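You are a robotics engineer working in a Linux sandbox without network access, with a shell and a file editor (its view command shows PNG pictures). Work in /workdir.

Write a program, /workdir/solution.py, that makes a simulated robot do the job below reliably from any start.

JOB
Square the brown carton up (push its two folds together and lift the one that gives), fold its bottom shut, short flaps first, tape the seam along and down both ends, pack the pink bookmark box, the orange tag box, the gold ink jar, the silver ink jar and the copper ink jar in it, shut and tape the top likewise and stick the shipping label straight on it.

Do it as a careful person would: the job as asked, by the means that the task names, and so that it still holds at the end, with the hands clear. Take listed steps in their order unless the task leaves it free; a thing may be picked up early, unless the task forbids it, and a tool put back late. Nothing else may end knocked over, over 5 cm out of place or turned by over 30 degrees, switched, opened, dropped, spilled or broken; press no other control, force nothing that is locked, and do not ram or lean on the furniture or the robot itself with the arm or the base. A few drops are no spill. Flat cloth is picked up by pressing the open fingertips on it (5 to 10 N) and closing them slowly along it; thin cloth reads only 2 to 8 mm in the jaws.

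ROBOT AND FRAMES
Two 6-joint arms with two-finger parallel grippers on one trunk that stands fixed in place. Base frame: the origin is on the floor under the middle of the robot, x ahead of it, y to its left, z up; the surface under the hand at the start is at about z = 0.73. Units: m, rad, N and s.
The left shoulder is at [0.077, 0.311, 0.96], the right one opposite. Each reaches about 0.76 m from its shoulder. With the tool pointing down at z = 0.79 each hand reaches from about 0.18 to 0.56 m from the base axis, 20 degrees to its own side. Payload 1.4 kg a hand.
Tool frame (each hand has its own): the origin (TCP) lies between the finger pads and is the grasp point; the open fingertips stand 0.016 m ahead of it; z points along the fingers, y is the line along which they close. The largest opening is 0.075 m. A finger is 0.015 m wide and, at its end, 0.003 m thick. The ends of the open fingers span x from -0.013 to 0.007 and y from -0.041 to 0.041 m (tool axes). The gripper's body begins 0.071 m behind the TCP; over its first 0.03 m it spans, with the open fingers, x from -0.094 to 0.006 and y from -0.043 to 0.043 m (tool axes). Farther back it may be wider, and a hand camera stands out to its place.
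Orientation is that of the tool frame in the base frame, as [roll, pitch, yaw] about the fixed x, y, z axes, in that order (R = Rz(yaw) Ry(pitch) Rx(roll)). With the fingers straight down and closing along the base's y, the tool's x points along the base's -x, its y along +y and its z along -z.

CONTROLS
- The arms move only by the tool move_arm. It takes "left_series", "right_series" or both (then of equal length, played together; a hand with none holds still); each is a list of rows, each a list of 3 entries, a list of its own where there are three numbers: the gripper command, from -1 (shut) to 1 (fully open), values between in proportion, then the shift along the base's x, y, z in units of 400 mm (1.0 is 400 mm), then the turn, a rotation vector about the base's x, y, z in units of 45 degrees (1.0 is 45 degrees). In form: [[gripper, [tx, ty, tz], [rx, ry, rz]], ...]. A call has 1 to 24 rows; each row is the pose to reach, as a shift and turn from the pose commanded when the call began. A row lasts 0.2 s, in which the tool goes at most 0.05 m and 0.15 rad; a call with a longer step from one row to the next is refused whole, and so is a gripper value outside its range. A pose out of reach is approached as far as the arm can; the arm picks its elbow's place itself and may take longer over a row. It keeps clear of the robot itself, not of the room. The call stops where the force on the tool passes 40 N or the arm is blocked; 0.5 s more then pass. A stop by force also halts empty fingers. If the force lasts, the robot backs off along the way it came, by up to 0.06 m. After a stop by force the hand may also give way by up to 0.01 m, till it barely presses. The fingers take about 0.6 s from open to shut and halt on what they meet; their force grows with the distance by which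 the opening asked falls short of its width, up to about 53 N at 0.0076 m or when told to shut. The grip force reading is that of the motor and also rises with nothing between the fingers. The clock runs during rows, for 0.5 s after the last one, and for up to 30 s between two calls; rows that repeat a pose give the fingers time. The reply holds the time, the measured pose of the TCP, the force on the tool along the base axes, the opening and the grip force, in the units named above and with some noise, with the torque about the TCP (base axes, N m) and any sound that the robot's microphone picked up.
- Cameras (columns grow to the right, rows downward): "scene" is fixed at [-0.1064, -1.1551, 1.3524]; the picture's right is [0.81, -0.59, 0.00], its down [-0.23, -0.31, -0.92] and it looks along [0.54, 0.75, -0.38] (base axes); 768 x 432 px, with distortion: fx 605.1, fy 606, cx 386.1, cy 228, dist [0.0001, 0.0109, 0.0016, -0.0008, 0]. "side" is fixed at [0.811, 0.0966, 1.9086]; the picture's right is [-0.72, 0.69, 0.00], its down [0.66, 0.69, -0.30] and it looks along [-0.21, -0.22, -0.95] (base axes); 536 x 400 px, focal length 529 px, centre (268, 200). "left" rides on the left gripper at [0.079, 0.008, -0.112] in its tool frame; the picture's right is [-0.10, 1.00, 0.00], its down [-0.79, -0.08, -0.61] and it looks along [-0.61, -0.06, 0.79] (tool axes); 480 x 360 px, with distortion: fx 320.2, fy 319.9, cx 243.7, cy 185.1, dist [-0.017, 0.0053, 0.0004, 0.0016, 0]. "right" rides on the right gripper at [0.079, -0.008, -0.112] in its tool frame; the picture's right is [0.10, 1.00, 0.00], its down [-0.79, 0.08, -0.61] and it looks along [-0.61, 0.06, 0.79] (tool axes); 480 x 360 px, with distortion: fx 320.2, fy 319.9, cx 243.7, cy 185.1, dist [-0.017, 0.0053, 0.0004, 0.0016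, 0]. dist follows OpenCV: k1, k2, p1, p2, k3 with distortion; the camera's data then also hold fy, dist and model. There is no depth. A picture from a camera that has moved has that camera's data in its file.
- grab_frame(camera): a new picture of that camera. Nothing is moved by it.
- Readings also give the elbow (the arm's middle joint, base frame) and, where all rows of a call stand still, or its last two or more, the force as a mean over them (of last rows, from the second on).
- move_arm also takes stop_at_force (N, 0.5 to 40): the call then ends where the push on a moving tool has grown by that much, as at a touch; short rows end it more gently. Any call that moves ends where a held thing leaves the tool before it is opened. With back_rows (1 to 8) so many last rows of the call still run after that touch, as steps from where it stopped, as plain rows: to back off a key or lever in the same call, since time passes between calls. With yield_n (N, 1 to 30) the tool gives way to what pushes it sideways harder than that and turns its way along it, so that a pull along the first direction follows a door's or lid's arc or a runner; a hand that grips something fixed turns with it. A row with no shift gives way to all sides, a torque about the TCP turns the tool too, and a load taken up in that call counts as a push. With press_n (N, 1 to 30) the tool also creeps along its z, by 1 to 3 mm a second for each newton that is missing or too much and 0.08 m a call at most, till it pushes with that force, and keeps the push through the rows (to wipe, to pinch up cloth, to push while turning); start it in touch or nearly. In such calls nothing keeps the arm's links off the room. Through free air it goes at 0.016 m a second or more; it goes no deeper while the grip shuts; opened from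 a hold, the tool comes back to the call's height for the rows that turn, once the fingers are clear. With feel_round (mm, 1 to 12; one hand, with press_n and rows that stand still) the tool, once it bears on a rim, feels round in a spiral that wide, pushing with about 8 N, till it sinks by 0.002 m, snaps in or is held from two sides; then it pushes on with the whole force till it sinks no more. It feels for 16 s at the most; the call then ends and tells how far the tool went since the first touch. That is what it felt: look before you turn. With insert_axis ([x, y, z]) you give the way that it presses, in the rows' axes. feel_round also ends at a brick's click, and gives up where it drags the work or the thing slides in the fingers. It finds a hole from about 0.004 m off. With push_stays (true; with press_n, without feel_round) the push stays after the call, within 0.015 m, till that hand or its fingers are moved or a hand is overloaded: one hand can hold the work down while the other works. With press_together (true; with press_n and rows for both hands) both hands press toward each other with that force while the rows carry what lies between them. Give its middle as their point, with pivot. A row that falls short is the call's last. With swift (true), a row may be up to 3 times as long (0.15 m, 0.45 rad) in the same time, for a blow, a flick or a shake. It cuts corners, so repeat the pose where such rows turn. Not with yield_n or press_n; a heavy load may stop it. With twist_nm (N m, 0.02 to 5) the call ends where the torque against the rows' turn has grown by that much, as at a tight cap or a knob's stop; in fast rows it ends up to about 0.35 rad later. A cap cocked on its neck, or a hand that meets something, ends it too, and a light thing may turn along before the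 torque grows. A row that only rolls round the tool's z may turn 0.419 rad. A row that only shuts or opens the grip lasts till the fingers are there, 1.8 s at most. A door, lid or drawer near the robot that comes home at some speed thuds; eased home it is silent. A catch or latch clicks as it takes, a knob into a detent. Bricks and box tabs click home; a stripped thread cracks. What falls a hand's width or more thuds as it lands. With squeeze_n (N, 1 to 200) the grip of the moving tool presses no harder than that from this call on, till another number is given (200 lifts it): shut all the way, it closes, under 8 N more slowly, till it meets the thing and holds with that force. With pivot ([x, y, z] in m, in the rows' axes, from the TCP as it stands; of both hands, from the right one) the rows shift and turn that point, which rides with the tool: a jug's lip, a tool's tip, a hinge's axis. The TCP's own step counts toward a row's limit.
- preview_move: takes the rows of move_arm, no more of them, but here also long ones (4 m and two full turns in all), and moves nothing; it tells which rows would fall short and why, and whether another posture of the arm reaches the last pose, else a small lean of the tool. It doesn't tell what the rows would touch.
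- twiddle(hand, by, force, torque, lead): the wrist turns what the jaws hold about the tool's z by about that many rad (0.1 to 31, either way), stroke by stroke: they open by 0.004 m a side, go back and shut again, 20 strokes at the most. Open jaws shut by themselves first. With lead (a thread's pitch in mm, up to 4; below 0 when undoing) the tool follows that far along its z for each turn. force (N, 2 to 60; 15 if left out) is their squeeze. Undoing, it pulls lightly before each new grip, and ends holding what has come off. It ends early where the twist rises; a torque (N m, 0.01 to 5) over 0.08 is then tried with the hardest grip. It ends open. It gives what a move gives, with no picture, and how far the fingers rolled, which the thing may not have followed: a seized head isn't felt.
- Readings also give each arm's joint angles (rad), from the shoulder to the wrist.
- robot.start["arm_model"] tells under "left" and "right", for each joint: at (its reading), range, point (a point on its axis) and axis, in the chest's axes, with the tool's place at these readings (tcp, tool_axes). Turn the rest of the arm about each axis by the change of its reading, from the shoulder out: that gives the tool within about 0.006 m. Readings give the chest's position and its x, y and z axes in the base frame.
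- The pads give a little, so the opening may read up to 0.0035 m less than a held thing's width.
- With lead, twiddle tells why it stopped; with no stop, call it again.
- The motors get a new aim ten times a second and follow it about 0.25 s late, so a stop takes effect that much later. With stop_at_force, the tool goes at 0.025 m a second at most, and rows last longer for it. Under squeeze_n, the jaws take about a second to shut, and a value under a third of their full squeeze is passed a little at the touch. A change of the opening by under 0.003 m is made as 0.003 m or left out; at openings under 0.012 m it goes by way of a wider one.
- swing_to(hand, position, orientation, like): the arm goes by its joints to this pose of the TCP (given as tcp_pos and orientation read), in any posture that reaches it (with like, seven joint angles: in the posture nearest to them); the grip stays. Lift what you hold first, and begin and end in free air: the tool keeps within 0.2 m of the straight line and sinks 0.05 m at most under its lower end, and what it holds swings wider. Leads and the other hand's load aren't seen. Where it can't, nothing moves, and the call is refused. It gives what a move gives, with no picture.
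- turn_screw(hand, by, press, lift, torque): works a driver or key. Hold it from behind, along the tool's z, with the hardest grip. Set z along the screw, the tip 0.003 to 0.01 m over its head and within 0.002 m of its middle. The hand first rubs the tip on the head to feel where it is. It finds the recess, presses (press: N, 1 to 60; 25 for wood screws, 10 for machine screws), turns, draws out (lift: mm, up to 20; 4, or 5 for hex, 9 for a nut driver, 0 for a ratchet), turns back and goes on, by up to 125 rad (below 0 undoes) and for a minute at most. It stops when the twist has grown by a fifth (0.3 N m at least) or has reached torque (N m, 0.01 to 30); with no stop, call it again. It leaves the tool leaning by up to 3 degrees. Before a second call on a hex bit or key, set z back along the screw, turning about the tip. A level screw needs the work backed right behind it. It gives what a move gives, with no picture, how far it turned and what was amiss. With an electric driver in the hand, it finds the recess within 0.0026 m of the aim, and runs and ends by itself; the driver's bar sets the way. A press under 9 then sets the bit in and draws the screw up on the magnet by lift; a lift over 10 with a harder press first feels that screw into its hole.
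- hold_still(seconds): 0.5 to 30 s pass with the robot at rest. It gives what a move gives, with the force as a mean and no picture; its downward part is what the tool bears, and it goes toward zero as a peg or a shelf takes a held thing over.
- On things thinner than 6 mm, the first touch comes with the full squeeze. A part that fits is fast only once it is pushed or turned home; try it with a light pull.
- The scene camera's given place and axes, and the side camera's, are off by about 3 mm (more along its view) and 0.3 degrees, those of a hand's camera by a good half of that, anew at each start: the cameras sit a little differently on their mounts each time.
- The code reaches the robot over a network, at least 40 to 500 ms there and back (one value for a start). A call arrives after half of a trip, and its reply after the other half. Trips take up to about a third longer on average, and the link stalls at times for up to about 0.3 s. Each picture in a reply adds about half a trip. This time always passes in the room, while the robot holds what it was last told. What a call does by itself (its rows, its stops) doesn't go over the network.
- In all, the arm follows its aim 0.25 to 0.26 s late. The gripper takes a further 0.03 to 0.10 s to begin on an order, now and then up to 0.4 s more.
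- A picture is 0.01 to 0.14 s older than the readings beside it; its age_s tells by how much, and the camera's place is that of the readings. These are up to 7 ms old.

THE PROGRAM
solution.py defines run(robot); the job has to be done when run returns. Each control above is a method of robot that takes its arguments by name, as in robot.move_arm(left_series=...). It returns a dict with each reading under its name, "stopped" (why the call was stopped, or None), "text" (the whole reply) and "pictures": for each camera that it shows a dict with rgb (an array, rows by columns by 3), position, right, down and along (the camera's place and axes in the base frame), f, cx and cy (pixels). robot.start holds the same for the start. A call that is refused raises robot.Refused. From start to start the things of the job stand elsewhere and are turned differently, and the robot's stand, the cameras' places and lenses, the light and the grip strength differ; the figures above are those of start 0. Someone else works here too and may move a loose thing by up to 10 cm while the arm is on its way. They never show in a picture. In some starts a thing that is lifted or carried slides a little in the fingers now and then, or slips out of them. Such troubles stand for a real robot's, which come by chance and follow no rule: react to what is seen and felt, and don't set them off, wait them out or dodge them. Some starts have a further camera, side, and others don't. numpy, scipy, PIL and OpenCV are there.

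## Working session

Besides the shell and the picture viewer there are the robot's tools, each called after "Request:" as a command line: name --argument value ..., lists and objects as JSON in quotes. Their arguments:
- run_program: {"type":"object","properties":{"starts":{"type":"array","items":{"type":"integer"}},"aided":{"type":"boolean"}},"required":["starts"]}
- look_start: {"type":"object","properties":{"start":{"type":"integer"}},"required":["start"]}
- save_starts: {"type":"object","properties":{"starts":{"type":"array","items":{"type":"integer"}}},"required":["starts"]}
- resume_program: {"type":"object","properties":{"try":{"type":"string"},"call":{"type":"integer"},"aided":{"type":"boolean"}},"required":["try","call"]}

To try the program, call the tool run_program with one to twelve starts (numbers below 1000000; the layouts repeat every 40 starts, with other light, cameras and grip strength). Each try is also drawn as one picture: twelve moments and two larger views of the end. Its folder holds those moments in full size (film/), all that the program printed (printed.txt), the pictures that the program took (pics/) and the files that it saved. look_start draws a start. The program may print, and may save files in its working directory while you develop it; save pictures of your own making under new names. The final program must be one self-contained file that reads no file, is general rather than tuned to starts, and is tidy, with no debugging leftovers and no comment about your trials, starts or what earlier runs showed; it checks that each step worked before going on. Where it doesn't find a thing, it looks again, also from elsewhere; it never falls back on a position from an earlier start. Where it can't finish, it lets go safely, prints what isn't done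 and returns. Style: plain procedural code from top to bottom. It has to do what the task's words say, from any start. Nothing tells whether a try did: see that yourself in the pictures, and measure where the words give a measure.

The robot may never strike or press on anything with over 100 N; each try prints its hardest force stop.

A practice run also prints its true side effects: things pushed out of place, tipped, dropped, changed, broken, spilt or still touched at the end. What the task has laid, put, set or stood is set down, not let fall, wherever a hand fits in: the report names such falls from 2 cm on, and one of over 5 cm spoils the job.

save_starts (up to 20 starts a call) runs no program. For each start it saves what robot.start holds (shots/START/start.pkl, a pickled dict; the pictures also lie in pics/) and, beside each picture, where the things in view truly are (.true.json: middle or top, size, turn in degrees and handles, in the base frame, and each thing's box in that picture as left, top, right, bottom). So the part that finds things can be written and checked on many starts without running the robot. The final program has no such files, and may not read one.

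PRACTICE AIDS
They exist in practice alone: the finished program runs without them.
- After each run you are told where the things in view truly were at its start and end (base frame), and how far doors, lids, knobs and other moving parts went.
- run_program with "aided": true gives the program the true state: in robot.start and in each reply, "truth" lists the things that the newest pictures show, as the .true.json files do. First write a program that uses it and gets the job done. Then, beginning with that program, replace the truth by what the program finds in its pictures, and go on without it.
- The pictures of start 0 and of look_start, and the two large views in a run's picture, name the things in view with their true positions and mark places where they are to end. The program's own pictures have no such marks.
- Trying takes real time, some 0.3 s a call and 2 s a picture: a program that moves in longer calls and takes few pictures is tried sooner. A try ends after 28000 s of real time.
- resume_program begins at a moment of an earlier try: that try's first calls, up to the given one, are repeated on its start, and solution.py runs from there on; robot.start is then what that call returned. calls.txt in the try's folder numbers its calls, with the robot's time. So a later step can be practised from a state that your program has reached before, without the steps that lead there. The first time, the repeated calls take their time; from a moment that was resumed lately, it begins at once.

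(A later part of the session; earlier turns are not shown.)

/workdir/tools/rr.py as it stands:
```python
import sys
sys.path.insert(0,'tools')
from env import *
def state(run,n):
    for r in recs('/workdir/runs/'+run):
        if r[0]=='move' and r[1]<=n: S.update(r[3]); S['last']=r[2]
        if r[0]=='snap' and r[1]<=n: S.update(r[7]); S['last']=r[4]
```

```bash
cd /workdir; cat src/pack.py; awk '{print substr($0,1,170)}' runs/135_start516/calls.txt | awk 'NR>1' | grep -n "" | sed -n '1,3p'; wc -l runs/135_start516/calls.txt; ls runs/135_start516/pics | tr '\n' ' ' | cut -c1-6000 | tail -c 3000
```

```text
# ---------------------------------------------------------------- packing

SIZES = {'pink': vec(0.16, 0.056, 0.024), 'orange': vec(0.11, 0.055, 0.032),
         'gold': vec(0.039, 0.039, 0.04), 'silver': vec(0.039, 0.039, 0.04), 'copper': vec(0.039, 0.039, 0.04)}
JARS = ('gold', 'silver', 'copper')
# Where each thing goes: along the seam, across it and above the floor. The near end stays free for its flap to be creased.
BERTHS = {'pink': vec(0.02, 0.039, 0), 'orange': vec(0.042, -0.026, 0),
          'gold': vec(0.076, 0.033, 0.024), 'silver': vec(0.025, 0.033, 0.024), 'copper': vec(0.062, -0.026, 0.032)}
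FLOOR = TABLE + 2 * CARD


def item_holds(name, leans, rolls=(0,), offsets=(0,)):
    """Tool poses on a thing, in its own frame; the hand leans toward its camera, which is on the thing's -x side."""
    depth = SIZES[name][2] / 2 - (0.019 if name in JARS else 0.016)
    holds = [tip_at(vec(offset, 0, depth + 0.02 * abs(np.sin(np.radians(roll)))), rot(EX, roll) @ rot(EY, -lean) @ frame(-EZ, -EX))
             for lean in leans for roll in rolls for offset in offsets]
    return np.array([h[0] for h in holds]), np.array([h[1] for h in holds])


def spins(name):
    """The turns about the upright that leave a thing as it is."""
    return np.array([rot(EZ, a) for a in range(0, 360, 15 if upright_jar(name) else 180)])


def lift_costs(hand, name, place, axes, holds):
    """For each hold and each spin, the tool's pose on a thing that stands at a place, and what speaks against it."""
    A = axes @ spins(name)
    p, R = place + np.einsum('sij,hj->hsi', A, holds[0]), A[None] @ holds[1][:, None]
    flat, opening = (p.reshape(-1, 3), R.reshape(-1, 3, 3)), min(SIZES[name][1] + 0.022, 0.075)
    off = 0.06 * EZ + 0.008 * unit((place - shoulder(hand)) * vec(1, 1, 0))
    cost = sum(pose_costs(hand, flat[0] + by, flat[1], obstacles(name)[1:], None, opening) for by in (0.003 * EZ, off))
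    cost = cost + 300 * np.maximum(TABLE + 0.035 - (flat[0] + flat[1] @ vec(0.079, 0, -0.115))[:, 2], 0)
    return p, R, cost.reshape(p.shape[:2])


def shaft(c):
    """The open carton's walls and flaps as thick blocks, with the axes along and across its seam."""
    along = seam(c, 1)[1]
    A, high = np.stack([along, cross(EZ, along), EZ], 1), (TALL + FLAP) / 2
    middle = c['middle'] * vec(1, 1, 0) + (TABLE + high) * EZ
    return A, [box(middle + side * (half + 0.1) * A[:, i], A, np.r_[np.roll([0.1, 0.3], i), high]) for i, half in enumerate((LONG / 2, WIDE / 2)) for side in (-1, 1)]


def berth_ways(name, holds):
    """For each hold, the easiest way out of the carton from the thing's berth: its cost and the tool's poses."""
    c = S['carton']
    A, walls = shaft(c)
    size, best = SIZES[name], [(np.inf, None)] * len(holds[0])
    foot = c['middle'] * vec(1, 1, 0) + FLOOR * EZ + A @ BERTHS[name]
    shape, packed = hand_shape('right', size[1] + 0.004)[16:], [S['things'][n][0] for n in SIZES if n != name and n in S['things']]
    rises = np.linspace(0, FLOOR + TALL + FLAP + 0.008 - foot[2], 12)
    for roll, yaw in [(roll * np.sign(BERTHS[name][1]), yaw) for roll in (5, 8, 11, 15, 20, 25) for yaw in ((-8, 0, 8) if name in JARS else (0,))]:
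        B = A @ rot(EX, roll) @ rot(EZ, yaw)
        middle = foot + (np.abs(B[2]) @ size / 2) * EZ - np.sin(np.radians(roll)) * size[2] / 2 * A[:, 1]
        for slant, lean in ((0, 0), (0.3, 0), (0, 12)):
            turn = np.array([rot(cross(foot - shoulder('right'), EZ), np.interp(rise, [0.075, 0.18], [0, lean])) @ B for rise in rises])
            R = turn[:, None] @ holds[1]
            p = middle + holds[0] @ turn.swapaxes(1, 2) + rises[:, None, None] * (EZ * (1 - slant) + slant * R[0, :, :, 2] / R[0, :, 2:, 2])
            q = joints('right', p, R)
            middles, radii, _ = arm_balls('right', q, shape)
            # The wrist would merely come down on a flap's edge, while the fingers would push the carton aside.
            radii[len(shape):] -= 0.007
            clear = (np.minimum(gaps(middles, walls + obstacles('carton', *SIZES)), gaps(middles, packed + walls[:1]) + 0.012) - radii).min((0, 2))
            cost = (np.maximum(0.016 - clear, 0) / 0.004) ** 2 + (np.maximum(0.2 - slack(q).min(0), 0) / 0.1) ** 2 + (roll / 25) ** 2 + lean / 50
            cost[slack(q).min(0) < 0.04] = np.inf
            best = [min(old, (cost[i], list(zip(p[:, i], R[:, i]))), key=lambda b: b[0]) for i, old in enumerate(best)]
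    return best


def packing_holds(name):
    return item_holds(name, range(-6, 49, 3)) if name in JARS else item_holds(name, range(0, 41, 4), offsets=(-0.015, 0, 0.015))


def surface(place, axes, size):
    """The height of what a thing would stand on there, or None if it is not all on the table or all in the tray."""
    feet = place + np.array([[x, y, 0] for x in (-0.5, 0, 0.5) for y in (-0.5, 0.5)]) * size @ axes.T
    middle, tray, half = S['things']['tray'][0]
    inside = (half[:2] - np.abs((feet - middle) @ tray)[:, :2]).min(1)
    if inside.min() > 0.016:
        return TABLE + 0.004
    if inside.max() < -0.01 and feet[:, 0].min() > S['edge'] + 0.008:
        return TABLE


def relay_plan(hand, name, goodness):
    """Where a hand had best put a thing for the right one to pack it: cost, the tool's poses at both places, and the thing's new place and turn."""
    place, axes, half = S['things'][name][0]
    if name in JARS:
        holds = item_holds(name, range(0, 55, 9))
    else:
        holds = item_holds(name, range(-30, 51, 10), (-14, -7, 0, 7, 14) if name == 'orange' else (-6, 0, 6), (0,) if name == 'orange' else (-0.025, 0, 0.025))
    p, R, take = lift_costs(hand, name, place, axes, holds)
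    take += (4 * (holds[1][:, 2, 1] / 0.24) ** 2 + 30 * np.abs((holds[0] + holds[1] @ TIP)[:, 0]))[:, None]
    if take.min() > 40:
        return np.inf, hand, None, None, None
    others, spots = [b for n, boxes in S['things'].items() if n not in (name, 'tray') for b in boxes], []
    for x in np.arange(0.27, 0.56, 0.02):
        for y in np.arange(-0.12, 0.16, 0.02):
            for yaw in (0,) if upright_jar(name) else range(-30, 91, 15):
                A = rot(EZ, yaw)
                z = surface(vec(x, y, 0), A, 2 * half)
                if z and gaps(vec(x, y, z + half[2]) + np.linspace(-1, 1, 5)[:, None] * (half[0] - half[1]) * A[:, 0], others).min() > half[1] + 0.018:
                    reach = [np.linalg.norm((vec(x, y, 0) - shoulder(h))[:2]) for h in HANDS]
                    spots.append((max((reach[0] - 0.03) * (hand == 'left'), reach[1], 0.4) + 0.0003 * abs(yaw - 20), vec(x, y, z + half[2]), A))
    best, spots = (np.inf, hand, None, None, None), sorted(spots, key=lambda s: s[0])
    for _, spot, A in spots[:60:5 if upright_jar(name) else 2]:
        p2, R2, put = lift_costs(hand, name, spot, A, holds)
        i = (take.min(1) + put.min(1)).argmin()
        cost = take[i].min() + put[i].min() + (lift_costs('right', name, spot, A, packing_holds(name))[2].min(1) + goodness).min()
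        if cost < best[0]:
            best = cost, hand, (p[i, take[i].argmin()], R[i, take[i].argmin()]), (p2[i, put[i].argmin()], R2[i, put[i].argmin()]), vec(*spot[:2], bearing(A[:, 0]))
    return best


def pick(hand, name, at):
    """Takes a thing up with the tool at this pose."""
    open_to(hand, min(SIZES[name][1] + 0.022, 0.075))
    travel(hand, shifted(at, 0.05 * EZ))
    settle(hand, tries=2)
    off = recheck(name, hand)
    must(off, 'the %s was moved' % TITLES[name])
    at, (place, axes, half) = within(off, at), S['things'][name][0]
    go(hand, shifted(at, 0.028 * EZ), step=0.015)
    settle(hand, tol=0.004, tries=1)
    go(hand, at, step=0.006)
    settle(hand, tol=0.003, tries=2)
    must(pose(hand)[0][2] < at[0][2] + 0.011, 'the fingers do not get round the %s' % TITLES[name])
    must(abs(grip(hand, 0, rows=5, squeeze_n=25) - SIZES[name][1] + 0.001) < 0.005, 'the fingers missed the %s' % TITLES[name])
    del S['things'][name]
    line = place + np.linspace(-1, 1, 5)[:, None] * (half[0] - half[1]) * axes[:, 0]
    S['held'][hand] = np.c_[(line - at[0]) @ at[1], np.full(5, half[2])]
    S['load'][hand], S['taken'][hand] = vec(0, 0, 0.016, 0.8), (name, at)
    must(withdraw(hand, 0.06 * EZ, 0.015), 'the %s slipped from the fingers' % TITLES[name])


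def release(hand, name, at, opening):
    S['load'][hand] = np.zeros(4)
    go(hand, shifted(at, -0.002 * EZ), step=0.004)
    must(np.linalg.norm(pose(hand)[0] - at[0]) < 0.02, 'the %s does not go down' % TITLES[name])
    must(width(hand) > SIZES[name][1] - 0.01, 'the %s slipped from the fingers' % TITLES[name])
    grip(hand, SIZES[name][1] + opening)
    let_off(hand)


def pack(name):
    """Puts a thing into the carton with the right hand; where that cannot take it well, it is brought nearer first."""
    if name not in S['things']:
        seek(name, [picture(camera) for camera in S['fixed']])
    view_carton()
    holds = packing_holds(name)
    ways = berth_ways(name, holds)
    goodness = np.array([w[0] for w in ways])
    p, R, cost = lift_costs('right', name, *S['things'][name][0][:2], holds)
    if (cost.min(1) + goodness).min() > goodness.min() + 1.5:
        total, hand, take, put, spot = min((relay_plan(hand, name, goodness) for hand in HANDS), key=lambda relay: relay[0])
        log('relay', hand[0] + name, 'cost %.1f' % (total - goodness.min()), spot)
        if total < (cost.min(1) + goodness).min() + 2:
            park('right')
            pick(hand, name, take)
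            travel(hand, shifted(put, 0.05 * EZ))
            go(hand, shifted(put, 0.012 * EZ), step=0.015)
            settle(hand, tries=1)
            release(hand, name, put, 0.02)
            withdraw(hand, 0.052 * EZ, 0.02)
            note(name, spot)
            park('left')
            p, R, cost = lift_costs('right', name, *S['things'][name][0][:2], holds)
    i, j = np.unravel_index((cost + goodness[:, None]).argmin(), cost.shape)
    way = ways[i][1]
    log('pack', name, 'cost %.1f %.1f' % (cost[i, j], goodness[i]))
    if cost[i, j] + goodness[i] > 60:
        del S['things'][name]
        raise Trouble('the %s is out of reach' % TITLES[name])
    pick('right', name, (p[i, j], R[i, j]))
    travel('right', way[-1])
    if see_carton(free='left') > 0.012:
        view_carton()
        way = berth_ways(name, (holds[0][i:i + 1], holds[1][i:i + 1]))[0][1]
        must(way, 'the carton was moved')
        travel('right', way[-1])
    settle('right', tries=2)
    for stretch in way[-2:8:-1], way[8:5:-1], way[5:2:-1], way[2:0:-1]:
        must(go('right', *stretch, step=0.013) and lag('right') < 0.02, 'the %s does not go into the carton' % TITLES[name])
        settle('right', tries=int(stretch[0] is way[8]))
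    release('right', name, way[0], 0.009)
    go('right', *way[1:], step=0.012)
    S['packed'].append(name)
    A = shaft(S['carton'])[0]
    note(name, vec(*(S['carton']['middle'] + A @ BERTHS[name])[:2], bearing(A[:, 0])), FLOOR - TABLE + BERTHS[name][2])
    t = truth().get(NAMES[name])
    log('packed', name, t and ((1000 * (t['centre'] - S['carton']['middle']) @ A).round(0), t['centre'][2], t['tilt'], wrap(t['yaw'] - bearing(A[:, 0]), 180)))
1:2 5.4 s move_arm
2:3 5.7 s grab_frame
3:4 6.1 s grab_frame
570 runs/135_start516/calls.txt
t.json 018_right.png 022_right.json 022_right.png 025_right.json 025_right.png 027_right.json 027_right.png 030_right.json 030_right.png 034_right.json 034_right.png 038_left.json 038_left.png 042_left.json 042_left.png 045_left.json 045_left.png 047_left.json 047_left.png 051_left.json 051_left.png 055_left.json 055_left.png 059_left.json 059_left.png 061_left.json 061_left.png 065_left.json 065_left.png 068_left.json 068_left.png 069_scene.json 069_scene.png 070_side.json 070_side.png 074_left.json 074_left.png 076_right.json 076_right.png 078_left.json 078_left.png 081_right.json 081_right.png 083_left.json 083_left.png 086_scene.json 086_scene.png 087_left.json 087_left.png 093_scene.json 093_scene.png 108_scene.json 108_scene.png 109_left.json 109_left.png 113_scene.json 113_scene.png 114_left.json 114_left.png 144_scene.json 144_scene.png 163_scene.json 163_scene.png 164_left.json 164_left.png 167_scene.json 167_scene.png 168_left.json 168_left.png 182_scene.json 182_scene.png 183_left.json 183_left.png 196_scene.json 196_scene.png 197_left.json 197_left.png 202_right.json 202_right.png 214_right.json 214_right.png 216_scene.json 216_scene.png 217_left.json 217_left.png 237_scene.json 237_scene.png 251_scene.json 251_scene.png 252_left.json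 252_left.png 273_scene.json 273_scene.png 294_scene.json 294_scene.png 295_right.json 295_right.png 302_scene.json 302_scene.png 324_scene.json 324_scene.png 335_scene.json 335_scene.png 336_right.json 336_right.png 339_right.json 339_right.png 404_scene.json 404_scene.png 405_left.json 405_left.png 407_scene.json 407_scene.png 410_right.json 410_right.png 413_left.json 413_left.png 416_scene.json 416_scene.png 417_left.json 417_left.png 423_scene.json 423_scene.png 424_right.json 424_right.png 436_scene.json 436_scene.png 437_left.json 437_left.png 450_scene.json 450_scene.png 451_left.json 451_left.png 462_scene.json 462_scene.png 463_left.json 463_left.png 466_scene.json 466_scene.png 467_left.json 467_left.png 473_right.json 473_right.png 488_right.json 488_right.png 497_scene.json 497_scene.png 514_scene.json 514_scene.png 515_left.json 515_left.png 516_side.json 516_side.png 518_right.json 518_right.png 520_right.json 520_right.png 529_scene.json 529_scene.png 530_side.json 530_side.png 532_left.json 532_left.png 535_scene.json 535_scene.png 536_left.json 536_left.png 537_side.json 537_side.png 540_right.json 540_right.png 550_scene.json 550_scene.png 551_side.json 551_side.png 553_left.json 553_left.png 555_scene.json 555_scene.png 556_left.json 556_left.png 557_side.json 557_side.png 560_right.json 560_right.png 570_scene.json 570_scene.png 571_side.json 571_side.png 573_left.json 573_left.png 575_scene.json 575_scene.png 576_left.json 576_left.png 577_side.json 577_side.png 580_right.json 580_right.png 590_scene.json 590_scene.png 591_side.json 591_side.png 593_left.json 593_left.png 595_scene.json 595_scene.png 596_left.json 596_left.png 597_side.json 597_side.png 600_right.json 600_right.png 
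```

```bash
cd /workdir; sed -n '425,500p' runs/135_start516/calls.txt | tr '\n' ';'; python3 -c "
from PIL import Image
ns='462_scene 466_scene 467_left 473_right 488_right 497_scene 514_scene 515_left 516_side 518_right 520_right 529_scene'.split()
W=Image.new('RGB',(4*480,3*300))
for i,n in enumerate(ns):
    im=Image.open('runs/135_start516/pics/%s.png'%n).convert('RGB')
    if 'scene' in n: im=im.crop((150,60,630,360))
    else: im=im.resize((400,300))
    W.paste(im,((i%4)*480,(i//4)*300))
W.save('v/a.png')
"
```

```text
425 878.1 s grab_frame;426 881.7 s move_arm;427 885.2 s move_arm;428 885.4 s grab_frame;429 885.8 s grab_frame;430 889.5 s move_arm;431 893.8 s move_arm;432 899.4 s move_arm;433 901.6 s move_arm;434 902.7 s move_arm;435 903.0 s grab_frame;436 904.5 s move_arm;437 906.4 s move_arm;438 907.6 s move_arm;439 910.3 s move_arm;440 912.1 s move_arm;441 916.4 s move_arm;442 917.9 s move_arm;443 919.1 s move_arm;444 920.8 s move_arm;445 922.4 s move_arm;446 923.9 s move_arm;447 925.1 s move_arm;448 926.7 s move_arm;449 927.8 s move_arm;450 928.1 s grab_frame;451 929.6 s move_arm;452 931.5 s move_arm;453 932.7 s move_arm;454 933.8 s move_arm;455 936.8 s move_arm;456 938.5 s move_arm;457 942.1 s move_arm;458 942.4 s grab_frame;459 943.8 s move_arm;460 944.9 s move_arm;461 946.7 s move_arm;462 948.8 s move_arm;463 950.0 s move_arm;464 952.1 s move_arm;465 954.1 s move_arm;466 957.5 s move_arm;467 959.6 s move_arm;468 961.2 s move_arm;469 962.5 s move_arm;470 963.9 s move_arm;471 965.3 s move_arm;472 966.6 s move_arm;473 971.7 s move_arm;474 976.7 s move_arm;475 977.0 s grab_frame;476 977.4 s grab_frame;477 978.1 s grab_frame;478 982.5 s move_arm;479 982.8 s grab_frame;480 986.7 s move_arm;481 987.0 s grab_frame;482 993.0 s move_arm;483 998.0 s move_arm;484 999.6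 s move_arm;485 1000.9 s move_arm;486 1002.3 s move_arm;487 1003.6 s move_arm;488 1005.0 s move_arm;489 1006.4 s move_arm;490 1006.6 s grab_frame;491 1007.0 s grab_frame;492 1011.4 s move_arm;493 1011.6 s grab_frame;494 1017.6 s move_arm;495 1018.6 s move_arm;496 1018.8 s grab_frame;497 1019.2 s grab_frame;498 1020.0 s grab_frame;499 1026.9 s move_arm;500 1027.8 s move_arm;
```

View /workdir/v/a.png

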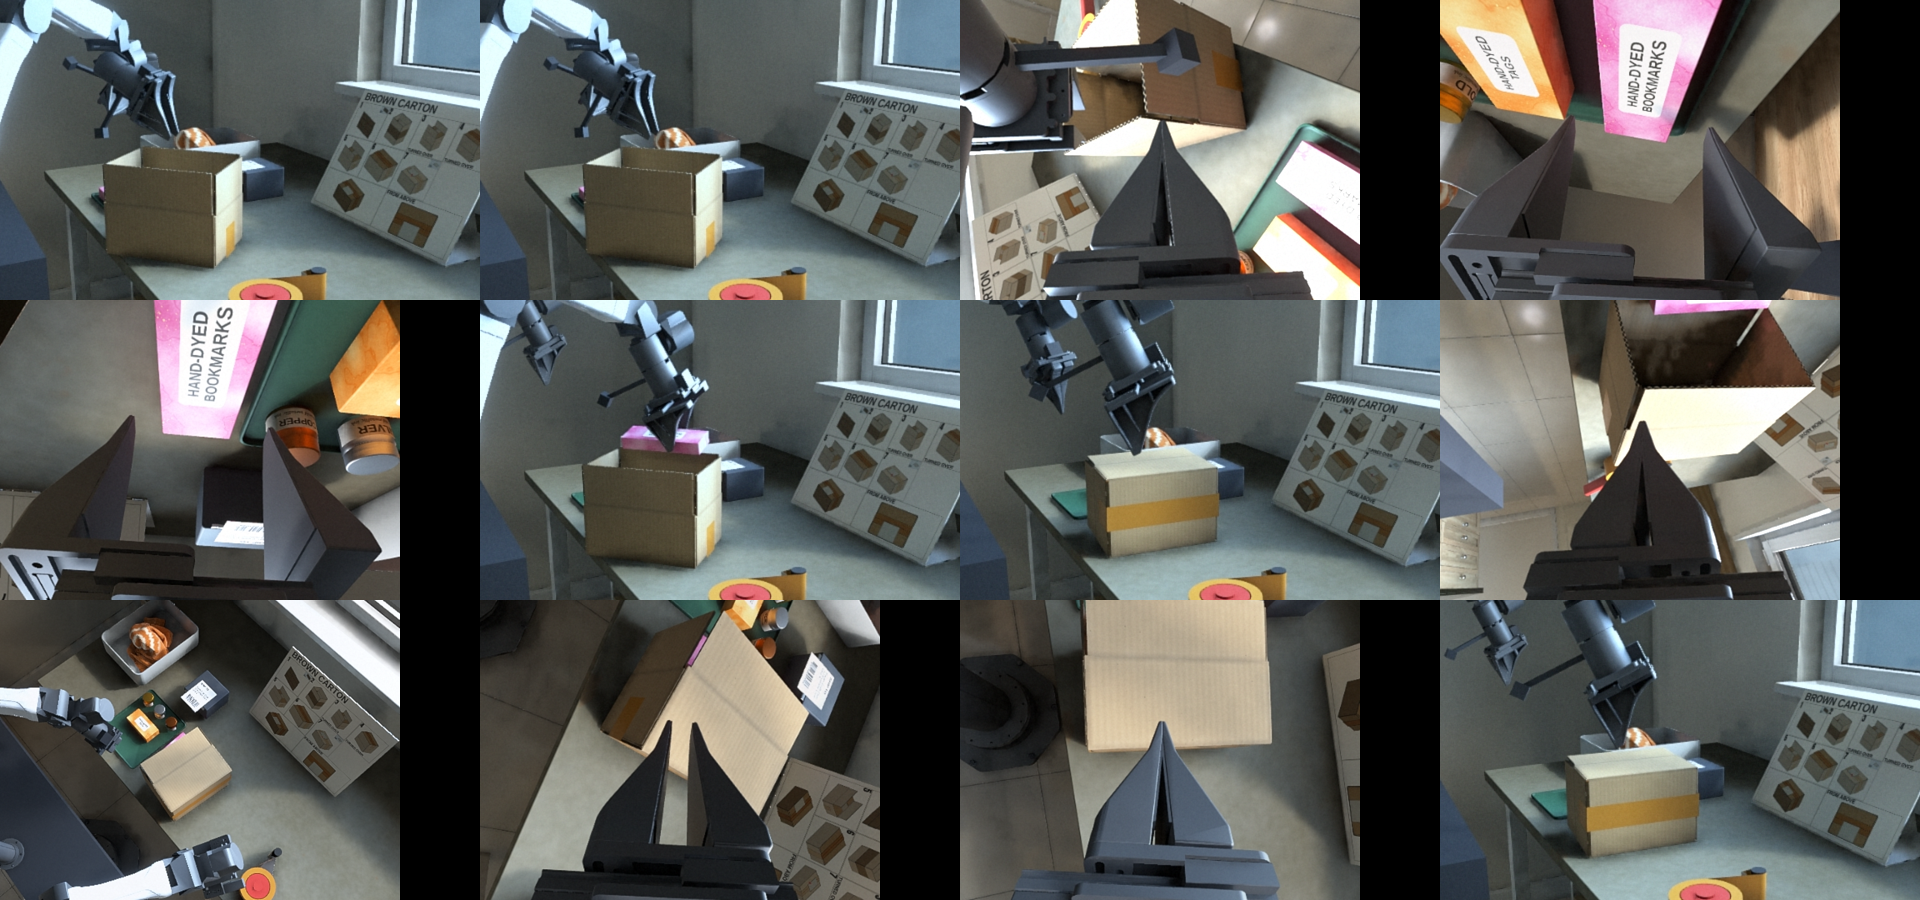

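View /workdir/runs/135_start513/film.png

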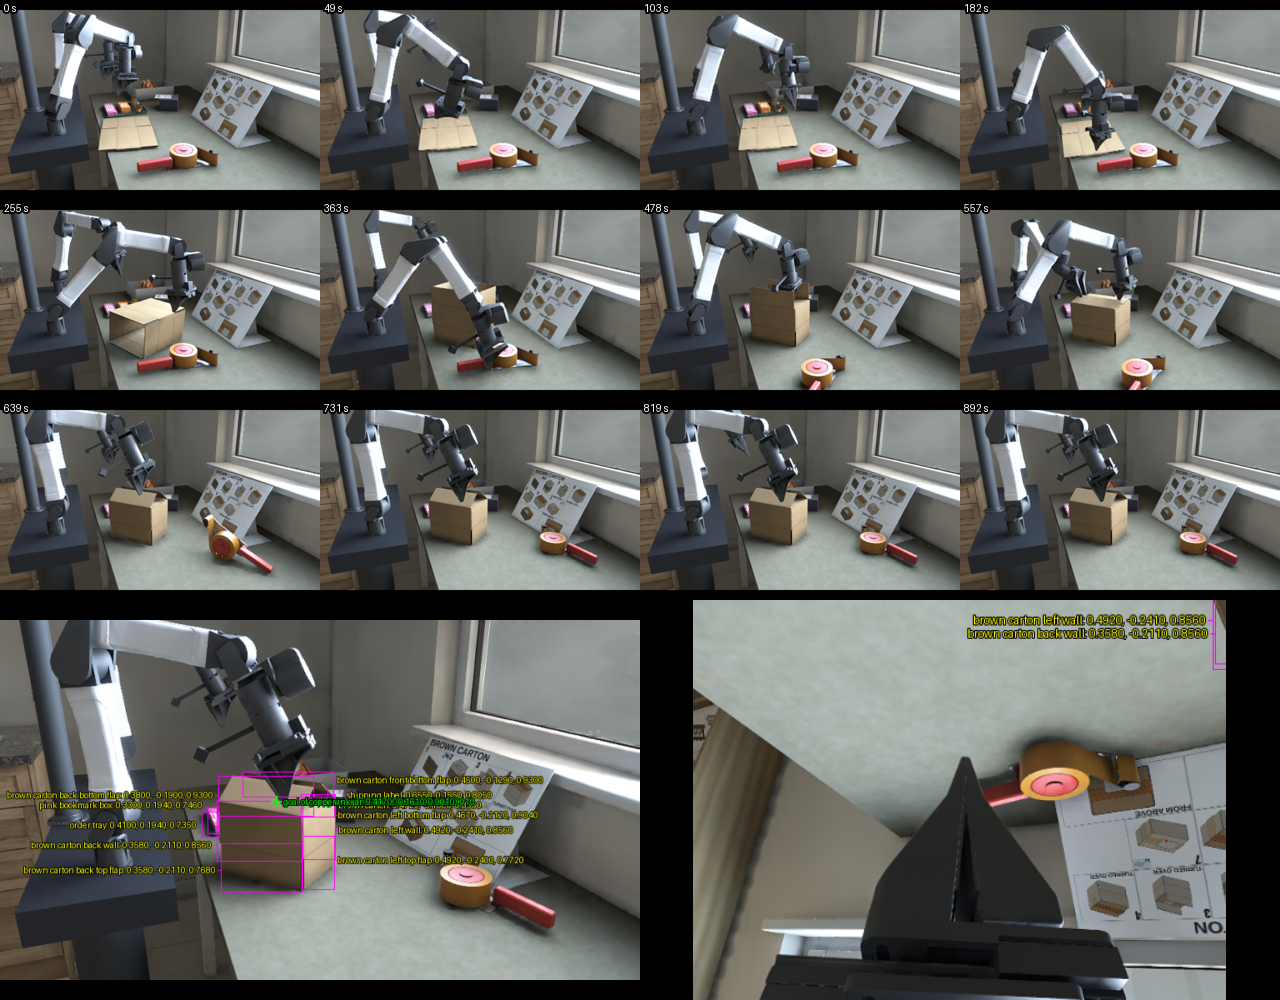

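```bash
cd /workdir; sed -n '1,175p' src/gun.py; cat tools/ng.py; cat tools/env.py; cat runs/135_start513/printed.txt
```

```text
# ---------------------------------------------------------------- the tape gun

ROLLER, ROLLER_RADIUS = vec(0.104, -0.051, 0), 0.012
GUN_BALLS = np.array([[0, 0, 0, 0.056], [0.104, -0.051, 0.013, 0.014], [0.104, -0.051, -0.013, 0.014], [0.08, -0.035, 0, 0.024]]
                     + [[x, -0.025, 0, 0.018] for x in (-0.125, -0.15, -0.175)])


def lying_gun(x):
    """The gun's frame: the roll's middle, x along the handle to the nose, z along the roll's axis."""
    return placed(x, TABLE + 0.029)


def standing_gun(x):
    """The gun's frame where it has landed on the rim of its roll and the end of its handle."""
    return vec(x[0], x[1], TABLE + 0.05), rot(EZ, x[2]) @ rot(EY, -19) @ rot(EX, -90)


def gun_boxes(p, G):
    return [box(p, G, [0.05, 0.05, 0.027]), box(p + G @ vec(0.085, -0.04, 0), G, [0.032, 0.024, 0.027]), box(p + G @ vec(-0.125, -0.025, 0), G, [0.065, 0.011, 0.015])]


def gun_hold(side, slant, tilt=0):
    """The tool's pose on the handle, in the gun's frame, clear of the roll; its camera is toward the nose where side is 1."""
    return tip_at(vec(-0.1 if slant < -20 * side else -0.08, -0.025, 0) - 0.016 * rot(EX, tilt) @ EZ, rot(EX, tilt) @ rot(EY, -slant) @ frame(-EZ, side * EX))


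def gun_at(roller, toward, lean):
    """The gun in use: its handle leans from upright by lean, toward the end where the tape is torn off."""
    G = rot(cross(toward, EZ), lean) @ np.stack([-EZ, toward, cross(toward, EZ)], 1)
    return roller - G @ ROLLER, G


def beyond(outer, inner):
    """The frame in which inner is the pose that outer is in the base frame."""
    R = outer[1] @ inner[1].T
    return outer[0] - R @ inner[0], R


def grasp_gun(side, slant, tilt=0):
    """Takes the gun by its handle and lifts it a little, unless it has been moved. Taken with a tilt, it comes to lie square in the fingers."""
    open_to('right', 0.05)
    travel('right', shifted(within(lying_gun(S['at']['gun']), gun_hold(side, slant, tilt)), 0.055 * EZ))
    settle('right', tries=1)
    if not recheck('gun', 'right'):
        return False
    start = within(lying_gun(S['at']['gun']), gun_hold(side, slant, tilt))
    must(room('right', *shifted(start, 0.055 * EZ)) > 0.05, 'the tape gun is out of reach')
    go('right', shifted(start, 0.015 * EZ), step=0.02)
    go('right', start, step=0.005)
    settle('right', tries=1)
    must(0.015 < grip('right', 0, rows=5, squeeze_n=200) < 0.028 + abs(tilt) / 4000, 'the fingers missed the tape gun')
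    S['hold'], S['taken']['right'] = beyond((np.zeros(3), np.eye(3)), gun_hold(side, slant)), ('gun', start)
    S['held']['right'] = np.c_[S['hold'][0] + GUN_BALLS[:, :3] @ S['hold'][1].T, GUN_BALLS[:, 3]]
    S['load']['right'] = np.r_[S['hold'][0] + S['hold'][1] @ vec(-0.01, -0.015, 0), 4.5]
    S['things'].pop('gun')
    must(go('right', shifted(start, (0.04 + abs(tilt) / 1000) * EZ), step=0.015), 'the tape gun slipped from the fingers')
    return True


def drop_gun(x):
    """Lays the gun down at a place and turn."""
    end = beyond(lying_gun(x), S['hold'])
    travel('right', shifted(end, 0.04 * EZ))
    go('right', shifted(end, 0.012 * EZ), step=0.02)
    S['load']['right'] = np.zeros(4)
    go('right', end, step=0.004)
    grip('right', 0.05)
    let_off('right')
    go('right', shifted(end, 0.055 * EZ))
    note('gun', x)


def nudge_gun(strokes, force):
    """Moves the gun with the shut fingertips by the easiest of these strokes, each a start and a shift, pressing down with a force.
    Its place is then unknown."""
    ways = []
    for start, shift in strokes:
        out = unit((start - shoulder('right')) * vec(1, 1, 0))
        for lean, R in [(lean, frame(lean * out - EZ, heading(yaw))) for lean in (0, 0.4, 0.8, 1.3, 2) for yaw in range(0, 360, 20)]:
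            short = room('right', *tip_at(start + shift, R)) < 0.1
            ways.append((lean + 100 * short, [tip_at(start + rise * EZ, R) + (shift,) for rise in (0.04, 0)]))
    (above, (p, R, shift)), cost = easiest('right', ways, obstacles(), 0)
    log('nudge gun', 'cost %.1f' % cost, p, R[:, 2], shift)
    try:
        must(cost < 80, 'the tape gun is out of reach')
        open_to('right', 0)
        travel('right', above[:2])
        settle('right', tries=1)
        press('right', (p, R), force)
        press('right', (p + shift, R), force)
        withdraw('right', 0.08 * EZ - 0.2 * shift)
    finally:
        del S['things']['gun']


def tip_gun_over(x):
    """Tips a gun that stands on edge back onto its plate."""
    p, G = standing_gun(x)
    S['things']['gun'] = gun_boxes(p, G)
    nudge_gun([(p + 0.038 * EZ + gap * G[:, 2], -(gap + 0.035) * G[:, 2]) for gap in (0.05, 0.07)], 0)
    S['at']['gun'] = x - 0.09 * G[:, 2]


def draw_gun_in():
    """Draws a gun that cannot be grasped toward its resting place, pressing on its roll."""
    p = lying_gun(S['at']['gun'])[0]
    shift = (gun_rest() + 0.04 * EY - p) * vec(1, 1, 0)
    shift *= min(1, 0.13 / np.linalg.norm(shift))
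    nudge_gun([(p + 0.034 * EZ + near * unit(shift), shift) for near in (0, 0.025)], 12)
    S['at']['gun'] = S['at']['gun'] + shift


def taping_room(x):
    """How far the joints stay from their ends when the gun is lifted from a place with the hold for taping."""
    return room('right', *shifted(within(lying_gun(x), gun_hold(1, 22)), 0.055 * EZ))


def shift_gun(x):
    """Brings the gun to a place and turn, unless it lies about there; where no one hold will do for the whole turn, in stages."""
    for _ in range(8):
        if 'gun' not in S['things']:
            seek('gun', [picture(name) for name in S['fixed']])
        now, boxes, ways = S['at']['gun'], obstacles('gun')[1:], []
        turn = wrap(x[2] - now[2])
        if np.linalg.norm((now - x)[:2]) < 0.02 and abs(turn) < 8 and (taping_room(now) > 0.1 or x is S['home']):
            return
        for extra, rest in [(0, 0)] + [(15 + abs(rest) / 10, rest) for rest in range(-120, 121, 20) if 0 < abs(rest) < abs(turn) - 10]:
            there = lying_gun(x - rest * EZ)
            if not rest or (gaps(there[0] + GUN_BALLS[:, :3] @ there[1].T, boxes) - GUN_BALLS[:, 3]).min() > 0.02:
                for hold in [(side, slant, tilt) for side in (-1, 1) for slant in (-30, -15, 0, 12, 22, 32, 45) for tilt in range(-30, 31, 10) if side > 0 or slant > 0]:
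                    ends = within(lying_gun(now), gun_hold(*hold)), within(there, gun_hold(*hold[:2]))
                    ways.append((extra + abs(hold[1] - 22) / 30 + abs(hold[2]) / 3, [shifted(end, rise * EZ) + (hold, rest) for end in ends for rise in (0.005, 0.055)]))
        way, cost = easiest('right', ways, boxes, 0.05)
        log('shift gun', 'cost %.1f' % cost, way[0][2:])
        if cost > (9 if 'gun' in S['slipped'] and np.linalg.norm((now - gun_rest())[:2]) > 0.1 else 80):
            draw_gun_in()
        elif grasp_gun(*way[0][2]):
            drop_gun(x - way[0][3] * EZ)
            recheck('gun', 'right')
    raise Trouble('the tape gun does not come to lie where it should')


def gun_rest():
    """Where the gun lies between its uses, so that it can be taken the right way round for taping."""
    places = [vec(max(0.45 - nearer, S['edge'] + 0.08), min(-0.56 + nearer, bench()[0][1] - 0.31), 45) for nearer in np.arange(0, 0.07, 0.01)]
    return max(places, key=lambda x: min(taping_room(x), 0.3))


def roller_to(place, lean, force, **kw):
    along = seam(S['carton'], 0)[1]
    if not go('right', beyond(gun_at(place, along, lean), S['hold']) + (force,), **kw):
        raise Trouble('the tape gun was stopped')
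    return tip('right') - place


def roll_face(start, ahead, into, stations):
    """Rolls along a face of the carton through stations of distance, lean and force. Gives the start anew, on the face as it was felt."""
    for gone, lean, force in stations:
        miss = roller_to(start + gone * ahead, lean, force * into, step=0.012)
        log('     off %.0f' % (1000 * gone), (1000 * (tip('right') - start - gone * ahead) @ shaft(S['carton'])[0]).round(0))
        must(miss @ into < 0.025, 'the tape gun has left the carton')
        must(miss @ ahead > -0.025, 'the tape gun has caught on the carton')
        start = start + np.sign(miss @ into) * np.clip(abs(miss @ into) - 0.003, 0, 0.008) * into
    return start


def round_edge(edge, ahead, into, lean, force, fall, clear):
    """Creeps on till the roller sinks round an edge by fall, or is clear of it, and gives the start on the next face.
    Close to the edge it presses only with this force, since the soft arm leaps round it and a long leap tears the tape."""
    for gone in np.arange(-0.018, 0.036, 0.0045):
        close = (tip('right') - edge) @ ahead > -0.015
        sunk = roller_to(edge + gone * ahead, lean, (force if close else 4.5) * into, step=0.012) @ into
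        past = (tip('right') - edge) @ ahead
import sys
sys.path.insert(0,'/workdir/tools'); import env
src=open('/workdir/src/gun.py').read()
exec(open('/workdir/tools/rr.py').read())
class Done(Exception): pass
def tr(*a,**k): raise Done()
env.travel=tr; env.open_to=lambda *a:None
state('132_start494',369)
def t(f,*a):
    t0=time.time()
    try: f(*a)
    except Done: print('  ok %.1fs'%(time.time()-t0))
    except Trouble as e: print('  ',e)
for x in [(0.6865,-0.4445,82),(0.60,-0.825,37),(0.7,-0.5,0),(0.7,-0.5,180),(0.66,-0.55,130),(0.66,-0.6,-90),(0.6,-0.7,150),(0.33,-0.5,10),(0.5,-0.6,200),(0.72,-0.4,90)]:
    note('gun',vec(*x)); print(x); t(draw_gun_in)
for x in [(0.445,-0.559,81),(0.555,-0.763,37),(0.5,-0.6,0),(0.5,-0.6,180),(0.5,-0.6,270),(0.62,-0.5,270),(0.62,-0.5,90)]:
    print('tip',x); t(tip_gun_over,vec(*x))
exec(open('/workdir/tools/t.py').read())
for f in ('carton', 'see', 'things', 'survey', 'square', 'turn', 'flaps', 'gun', 'pack', 'label'):
    try: exec(open('/workdir/src/%s.py' % f).read())
    except FileNotFoundError: pass
exec(open('/workdir/exp/common.py').read())
log = print
S['fault']={h:np.zeros(11) for h in HANDS}; S['grip']={h:-1 for h in HANDS}; S['held']={h:np.zeros((0,4)) for h in HANDS}; S['things']={}
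def scene(dx, dy):
    S['things'] = {}; things37()
    for k in S['things']: S['things'][k] = [(m + vec(dx, dy if k != 'board' else dy, 0), a, h) for m, a, h in S['things'][k]]
def truth():
    t = S['last'].get('truth') or []
    t = t['things'] if isinstance(t, dict) else t
    return {x['name']: x for x in t}
from lay import things
import time
def start(s):
    st=pickle.load(open('/workdir/shots/%d/start.pkl'%s,'rb'))
    class R: pass
    R.start=st; S.clear(); begin(R); return st
def draw(view, parts, others=(), reach=0.004, rgb=None, scale=1):
    L=view['look']; g=L[...,0]+(L[...,2]/2-L[...,1]/3)/3; im=np.dstack([g-L[...,2]/2,g,g+L[...,1]/3])-10
    im=(255*(np.clip(im,0,255)/255)**.8).astype(np.uint8); im[view['free']==0]//=2
    im=cv2.resize(im,None,fx=scale,fy=scale,interpolation=cv2.INTER_CUBIC)
    if len(parts):
        line=contour(view,parts,others,0.007)
        if len(line['points'])>3:
            miss,sure,pixel=edges(view,line,reach)
            for uv,s,m,p,b in zip(pixels(view,line['points'])[0],sure,miss,pixel,line['backed']):
                cv2.circle(im,tuple(((uv+.5)*scale*16-8).astype(int).tolist()),20,((0,255,0) if not b else (255,255,0)) if s>.25 and abs(m)<2*p+.001 else ((0,0,255) if not b else (255,0,255)),-1,16,4)
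    return im
def mosaic(ims,cols=3,w=480,f='/workdir/v/a.png'):
    ims=[cv2.resize(i,(w,int(i.shape[0]*w/i.shape[1])),interpolation=cv2.INTER_AREA) for i in ims]; h=max(i.shape[0] for i in ims)
    ims=[np.pad(i,((0,h-i.shape[0]),(0,0),(0,0))) for i in ims]; ims+=[ims[0]*0]*(-len(ims)%cols)
    cv2.imwrite(f,np.vstack([np.hstack(ims[i:i+cols]) for i in range(0,len(ims),cols)]))
def quiet(*a): pass
def own(t):
    global log
    S.pop('own',None); keep=S.get('last'); S['last']={'truth':list(t.values())}; l=log; log=quiet; c=truth_carton(t); log=l; S['last']=keep; return c
While shutting and taping the bottom: the tape gun has left the carton.
While shutting and taping the bottom: the tape gun stood on edge.
While shutting and taping the bottom: the tape gun is out of reach.
While shutting and taping the bottom: the tape gun is out of reach.
While shutting and taping the bottom: the tape gun is out of reach.
While shutting and taping the bottom: the tape gun is out of reach.
Not done: shutting and taping the bottom; turning the carton over; packing the pink bookmark box; packing the orange tag box; packing the gold ink jar; packing the silver ink jar; packing the copper ink jar; shutting and taping the top; taking the label; laying the label on; pressing the label on; putting the tape gun back.
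```

```bash
cd /workdir; ls runs/135_start513/pics | grep png | tail -42 | tr '\n' ' '; cat tools/sg.py; grep -n "def bench" -A12 src/*.py; grep -n "^LONG\|^WIDE\|^TALL\|^FLAP\|LONG, " src/*.py | head -3
```

```text
231_scene.png 245_scene.png 246_left.png 267_scene.png 289_scene.png 290_right.png 297_scene.png 319_scene.png 328_scene.png 329_right.png 332_right.png 358_right.png 363_scene.png 364_left.png 366_scene.png 367_side.png 369_right.png 372_right.png 388_right.png 392_scene.png 393_left.png 395_scene.png 396_side.png 399_right.png 408_right.png 413_scene.png 414_left.png 416_scene.png 417_side.png 420_right.png 429_right.png 433_scene.png 434_left.png 436_scene.png 437_side.png 440_right.png 449_right.png 453_scene.png 454_left.png 456_scene.png 457_side.png 459_right.png import sys
sys.path.insert(0,'/workdir/tools'); import env; env.log=env.quiet
exec(open('/workdir/tools/rr.py').read())
run,a,b=sys.argv[1],int(sys.argv[2]),int(sys.argv[3])
ims=[]
for r in recs('/workdir/runs/'+run):
    if r[0]=='snap' and a<=r[1]<=b and r[2]=='right':
        S.update(r[7]); S['last']=r[4]

        v=picture('right',r[3])
        t=[x for x in truth().values() if x['name']=='red tape gun']
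        if not t: continue
        S['things'].pop('gun',None)
        log=quiet
        c=vec(*t[0]['centre'][:2],0)
        f1=locate('standing',[v],c,(0.13,0.13)); f2=locate('gun',[v],c,(0.13,0.13))
        print(r[1],t[0]['centre'],t[0].get('tilt'),t[0]['yaw'],'standing',f1[0].round(3),round(f1[1],2),'flat',f2[0].round(3),round(f2[1],2))
        ims.append(draw(v,thing_parts('standing',f1[0])))
mosaic(ims[:9])
src/carton.py:68:def bench():
src/carton.py-69-    """The carton's working place, on the table and clear of the tray, and the turn of its long walls that suits both arms there."""
src/carton.py-70-    place = vec(max(np.clip(S['edge'] + 0.16, 0.43, 0.445), S['edge'] + 0.065), min(-0.2, corners(S['things']['tray'])[:, 1].min() - 0.155), 0)
src/carton.py-71-    return place, bearing(place - shoulder('right')) - 62
src/carton.py-72-
src/carton.py-73-
src/carton.py-74-def note_carton(c):
src/carton.py-75-    S['carton'], S['things']['carton'] = c, plates(c)
src/carton.py:5:LONG, WIDE, TALL, CARD, FLAP = 0.22, 0.15, 0.101, 0.0035, 0.0763
```

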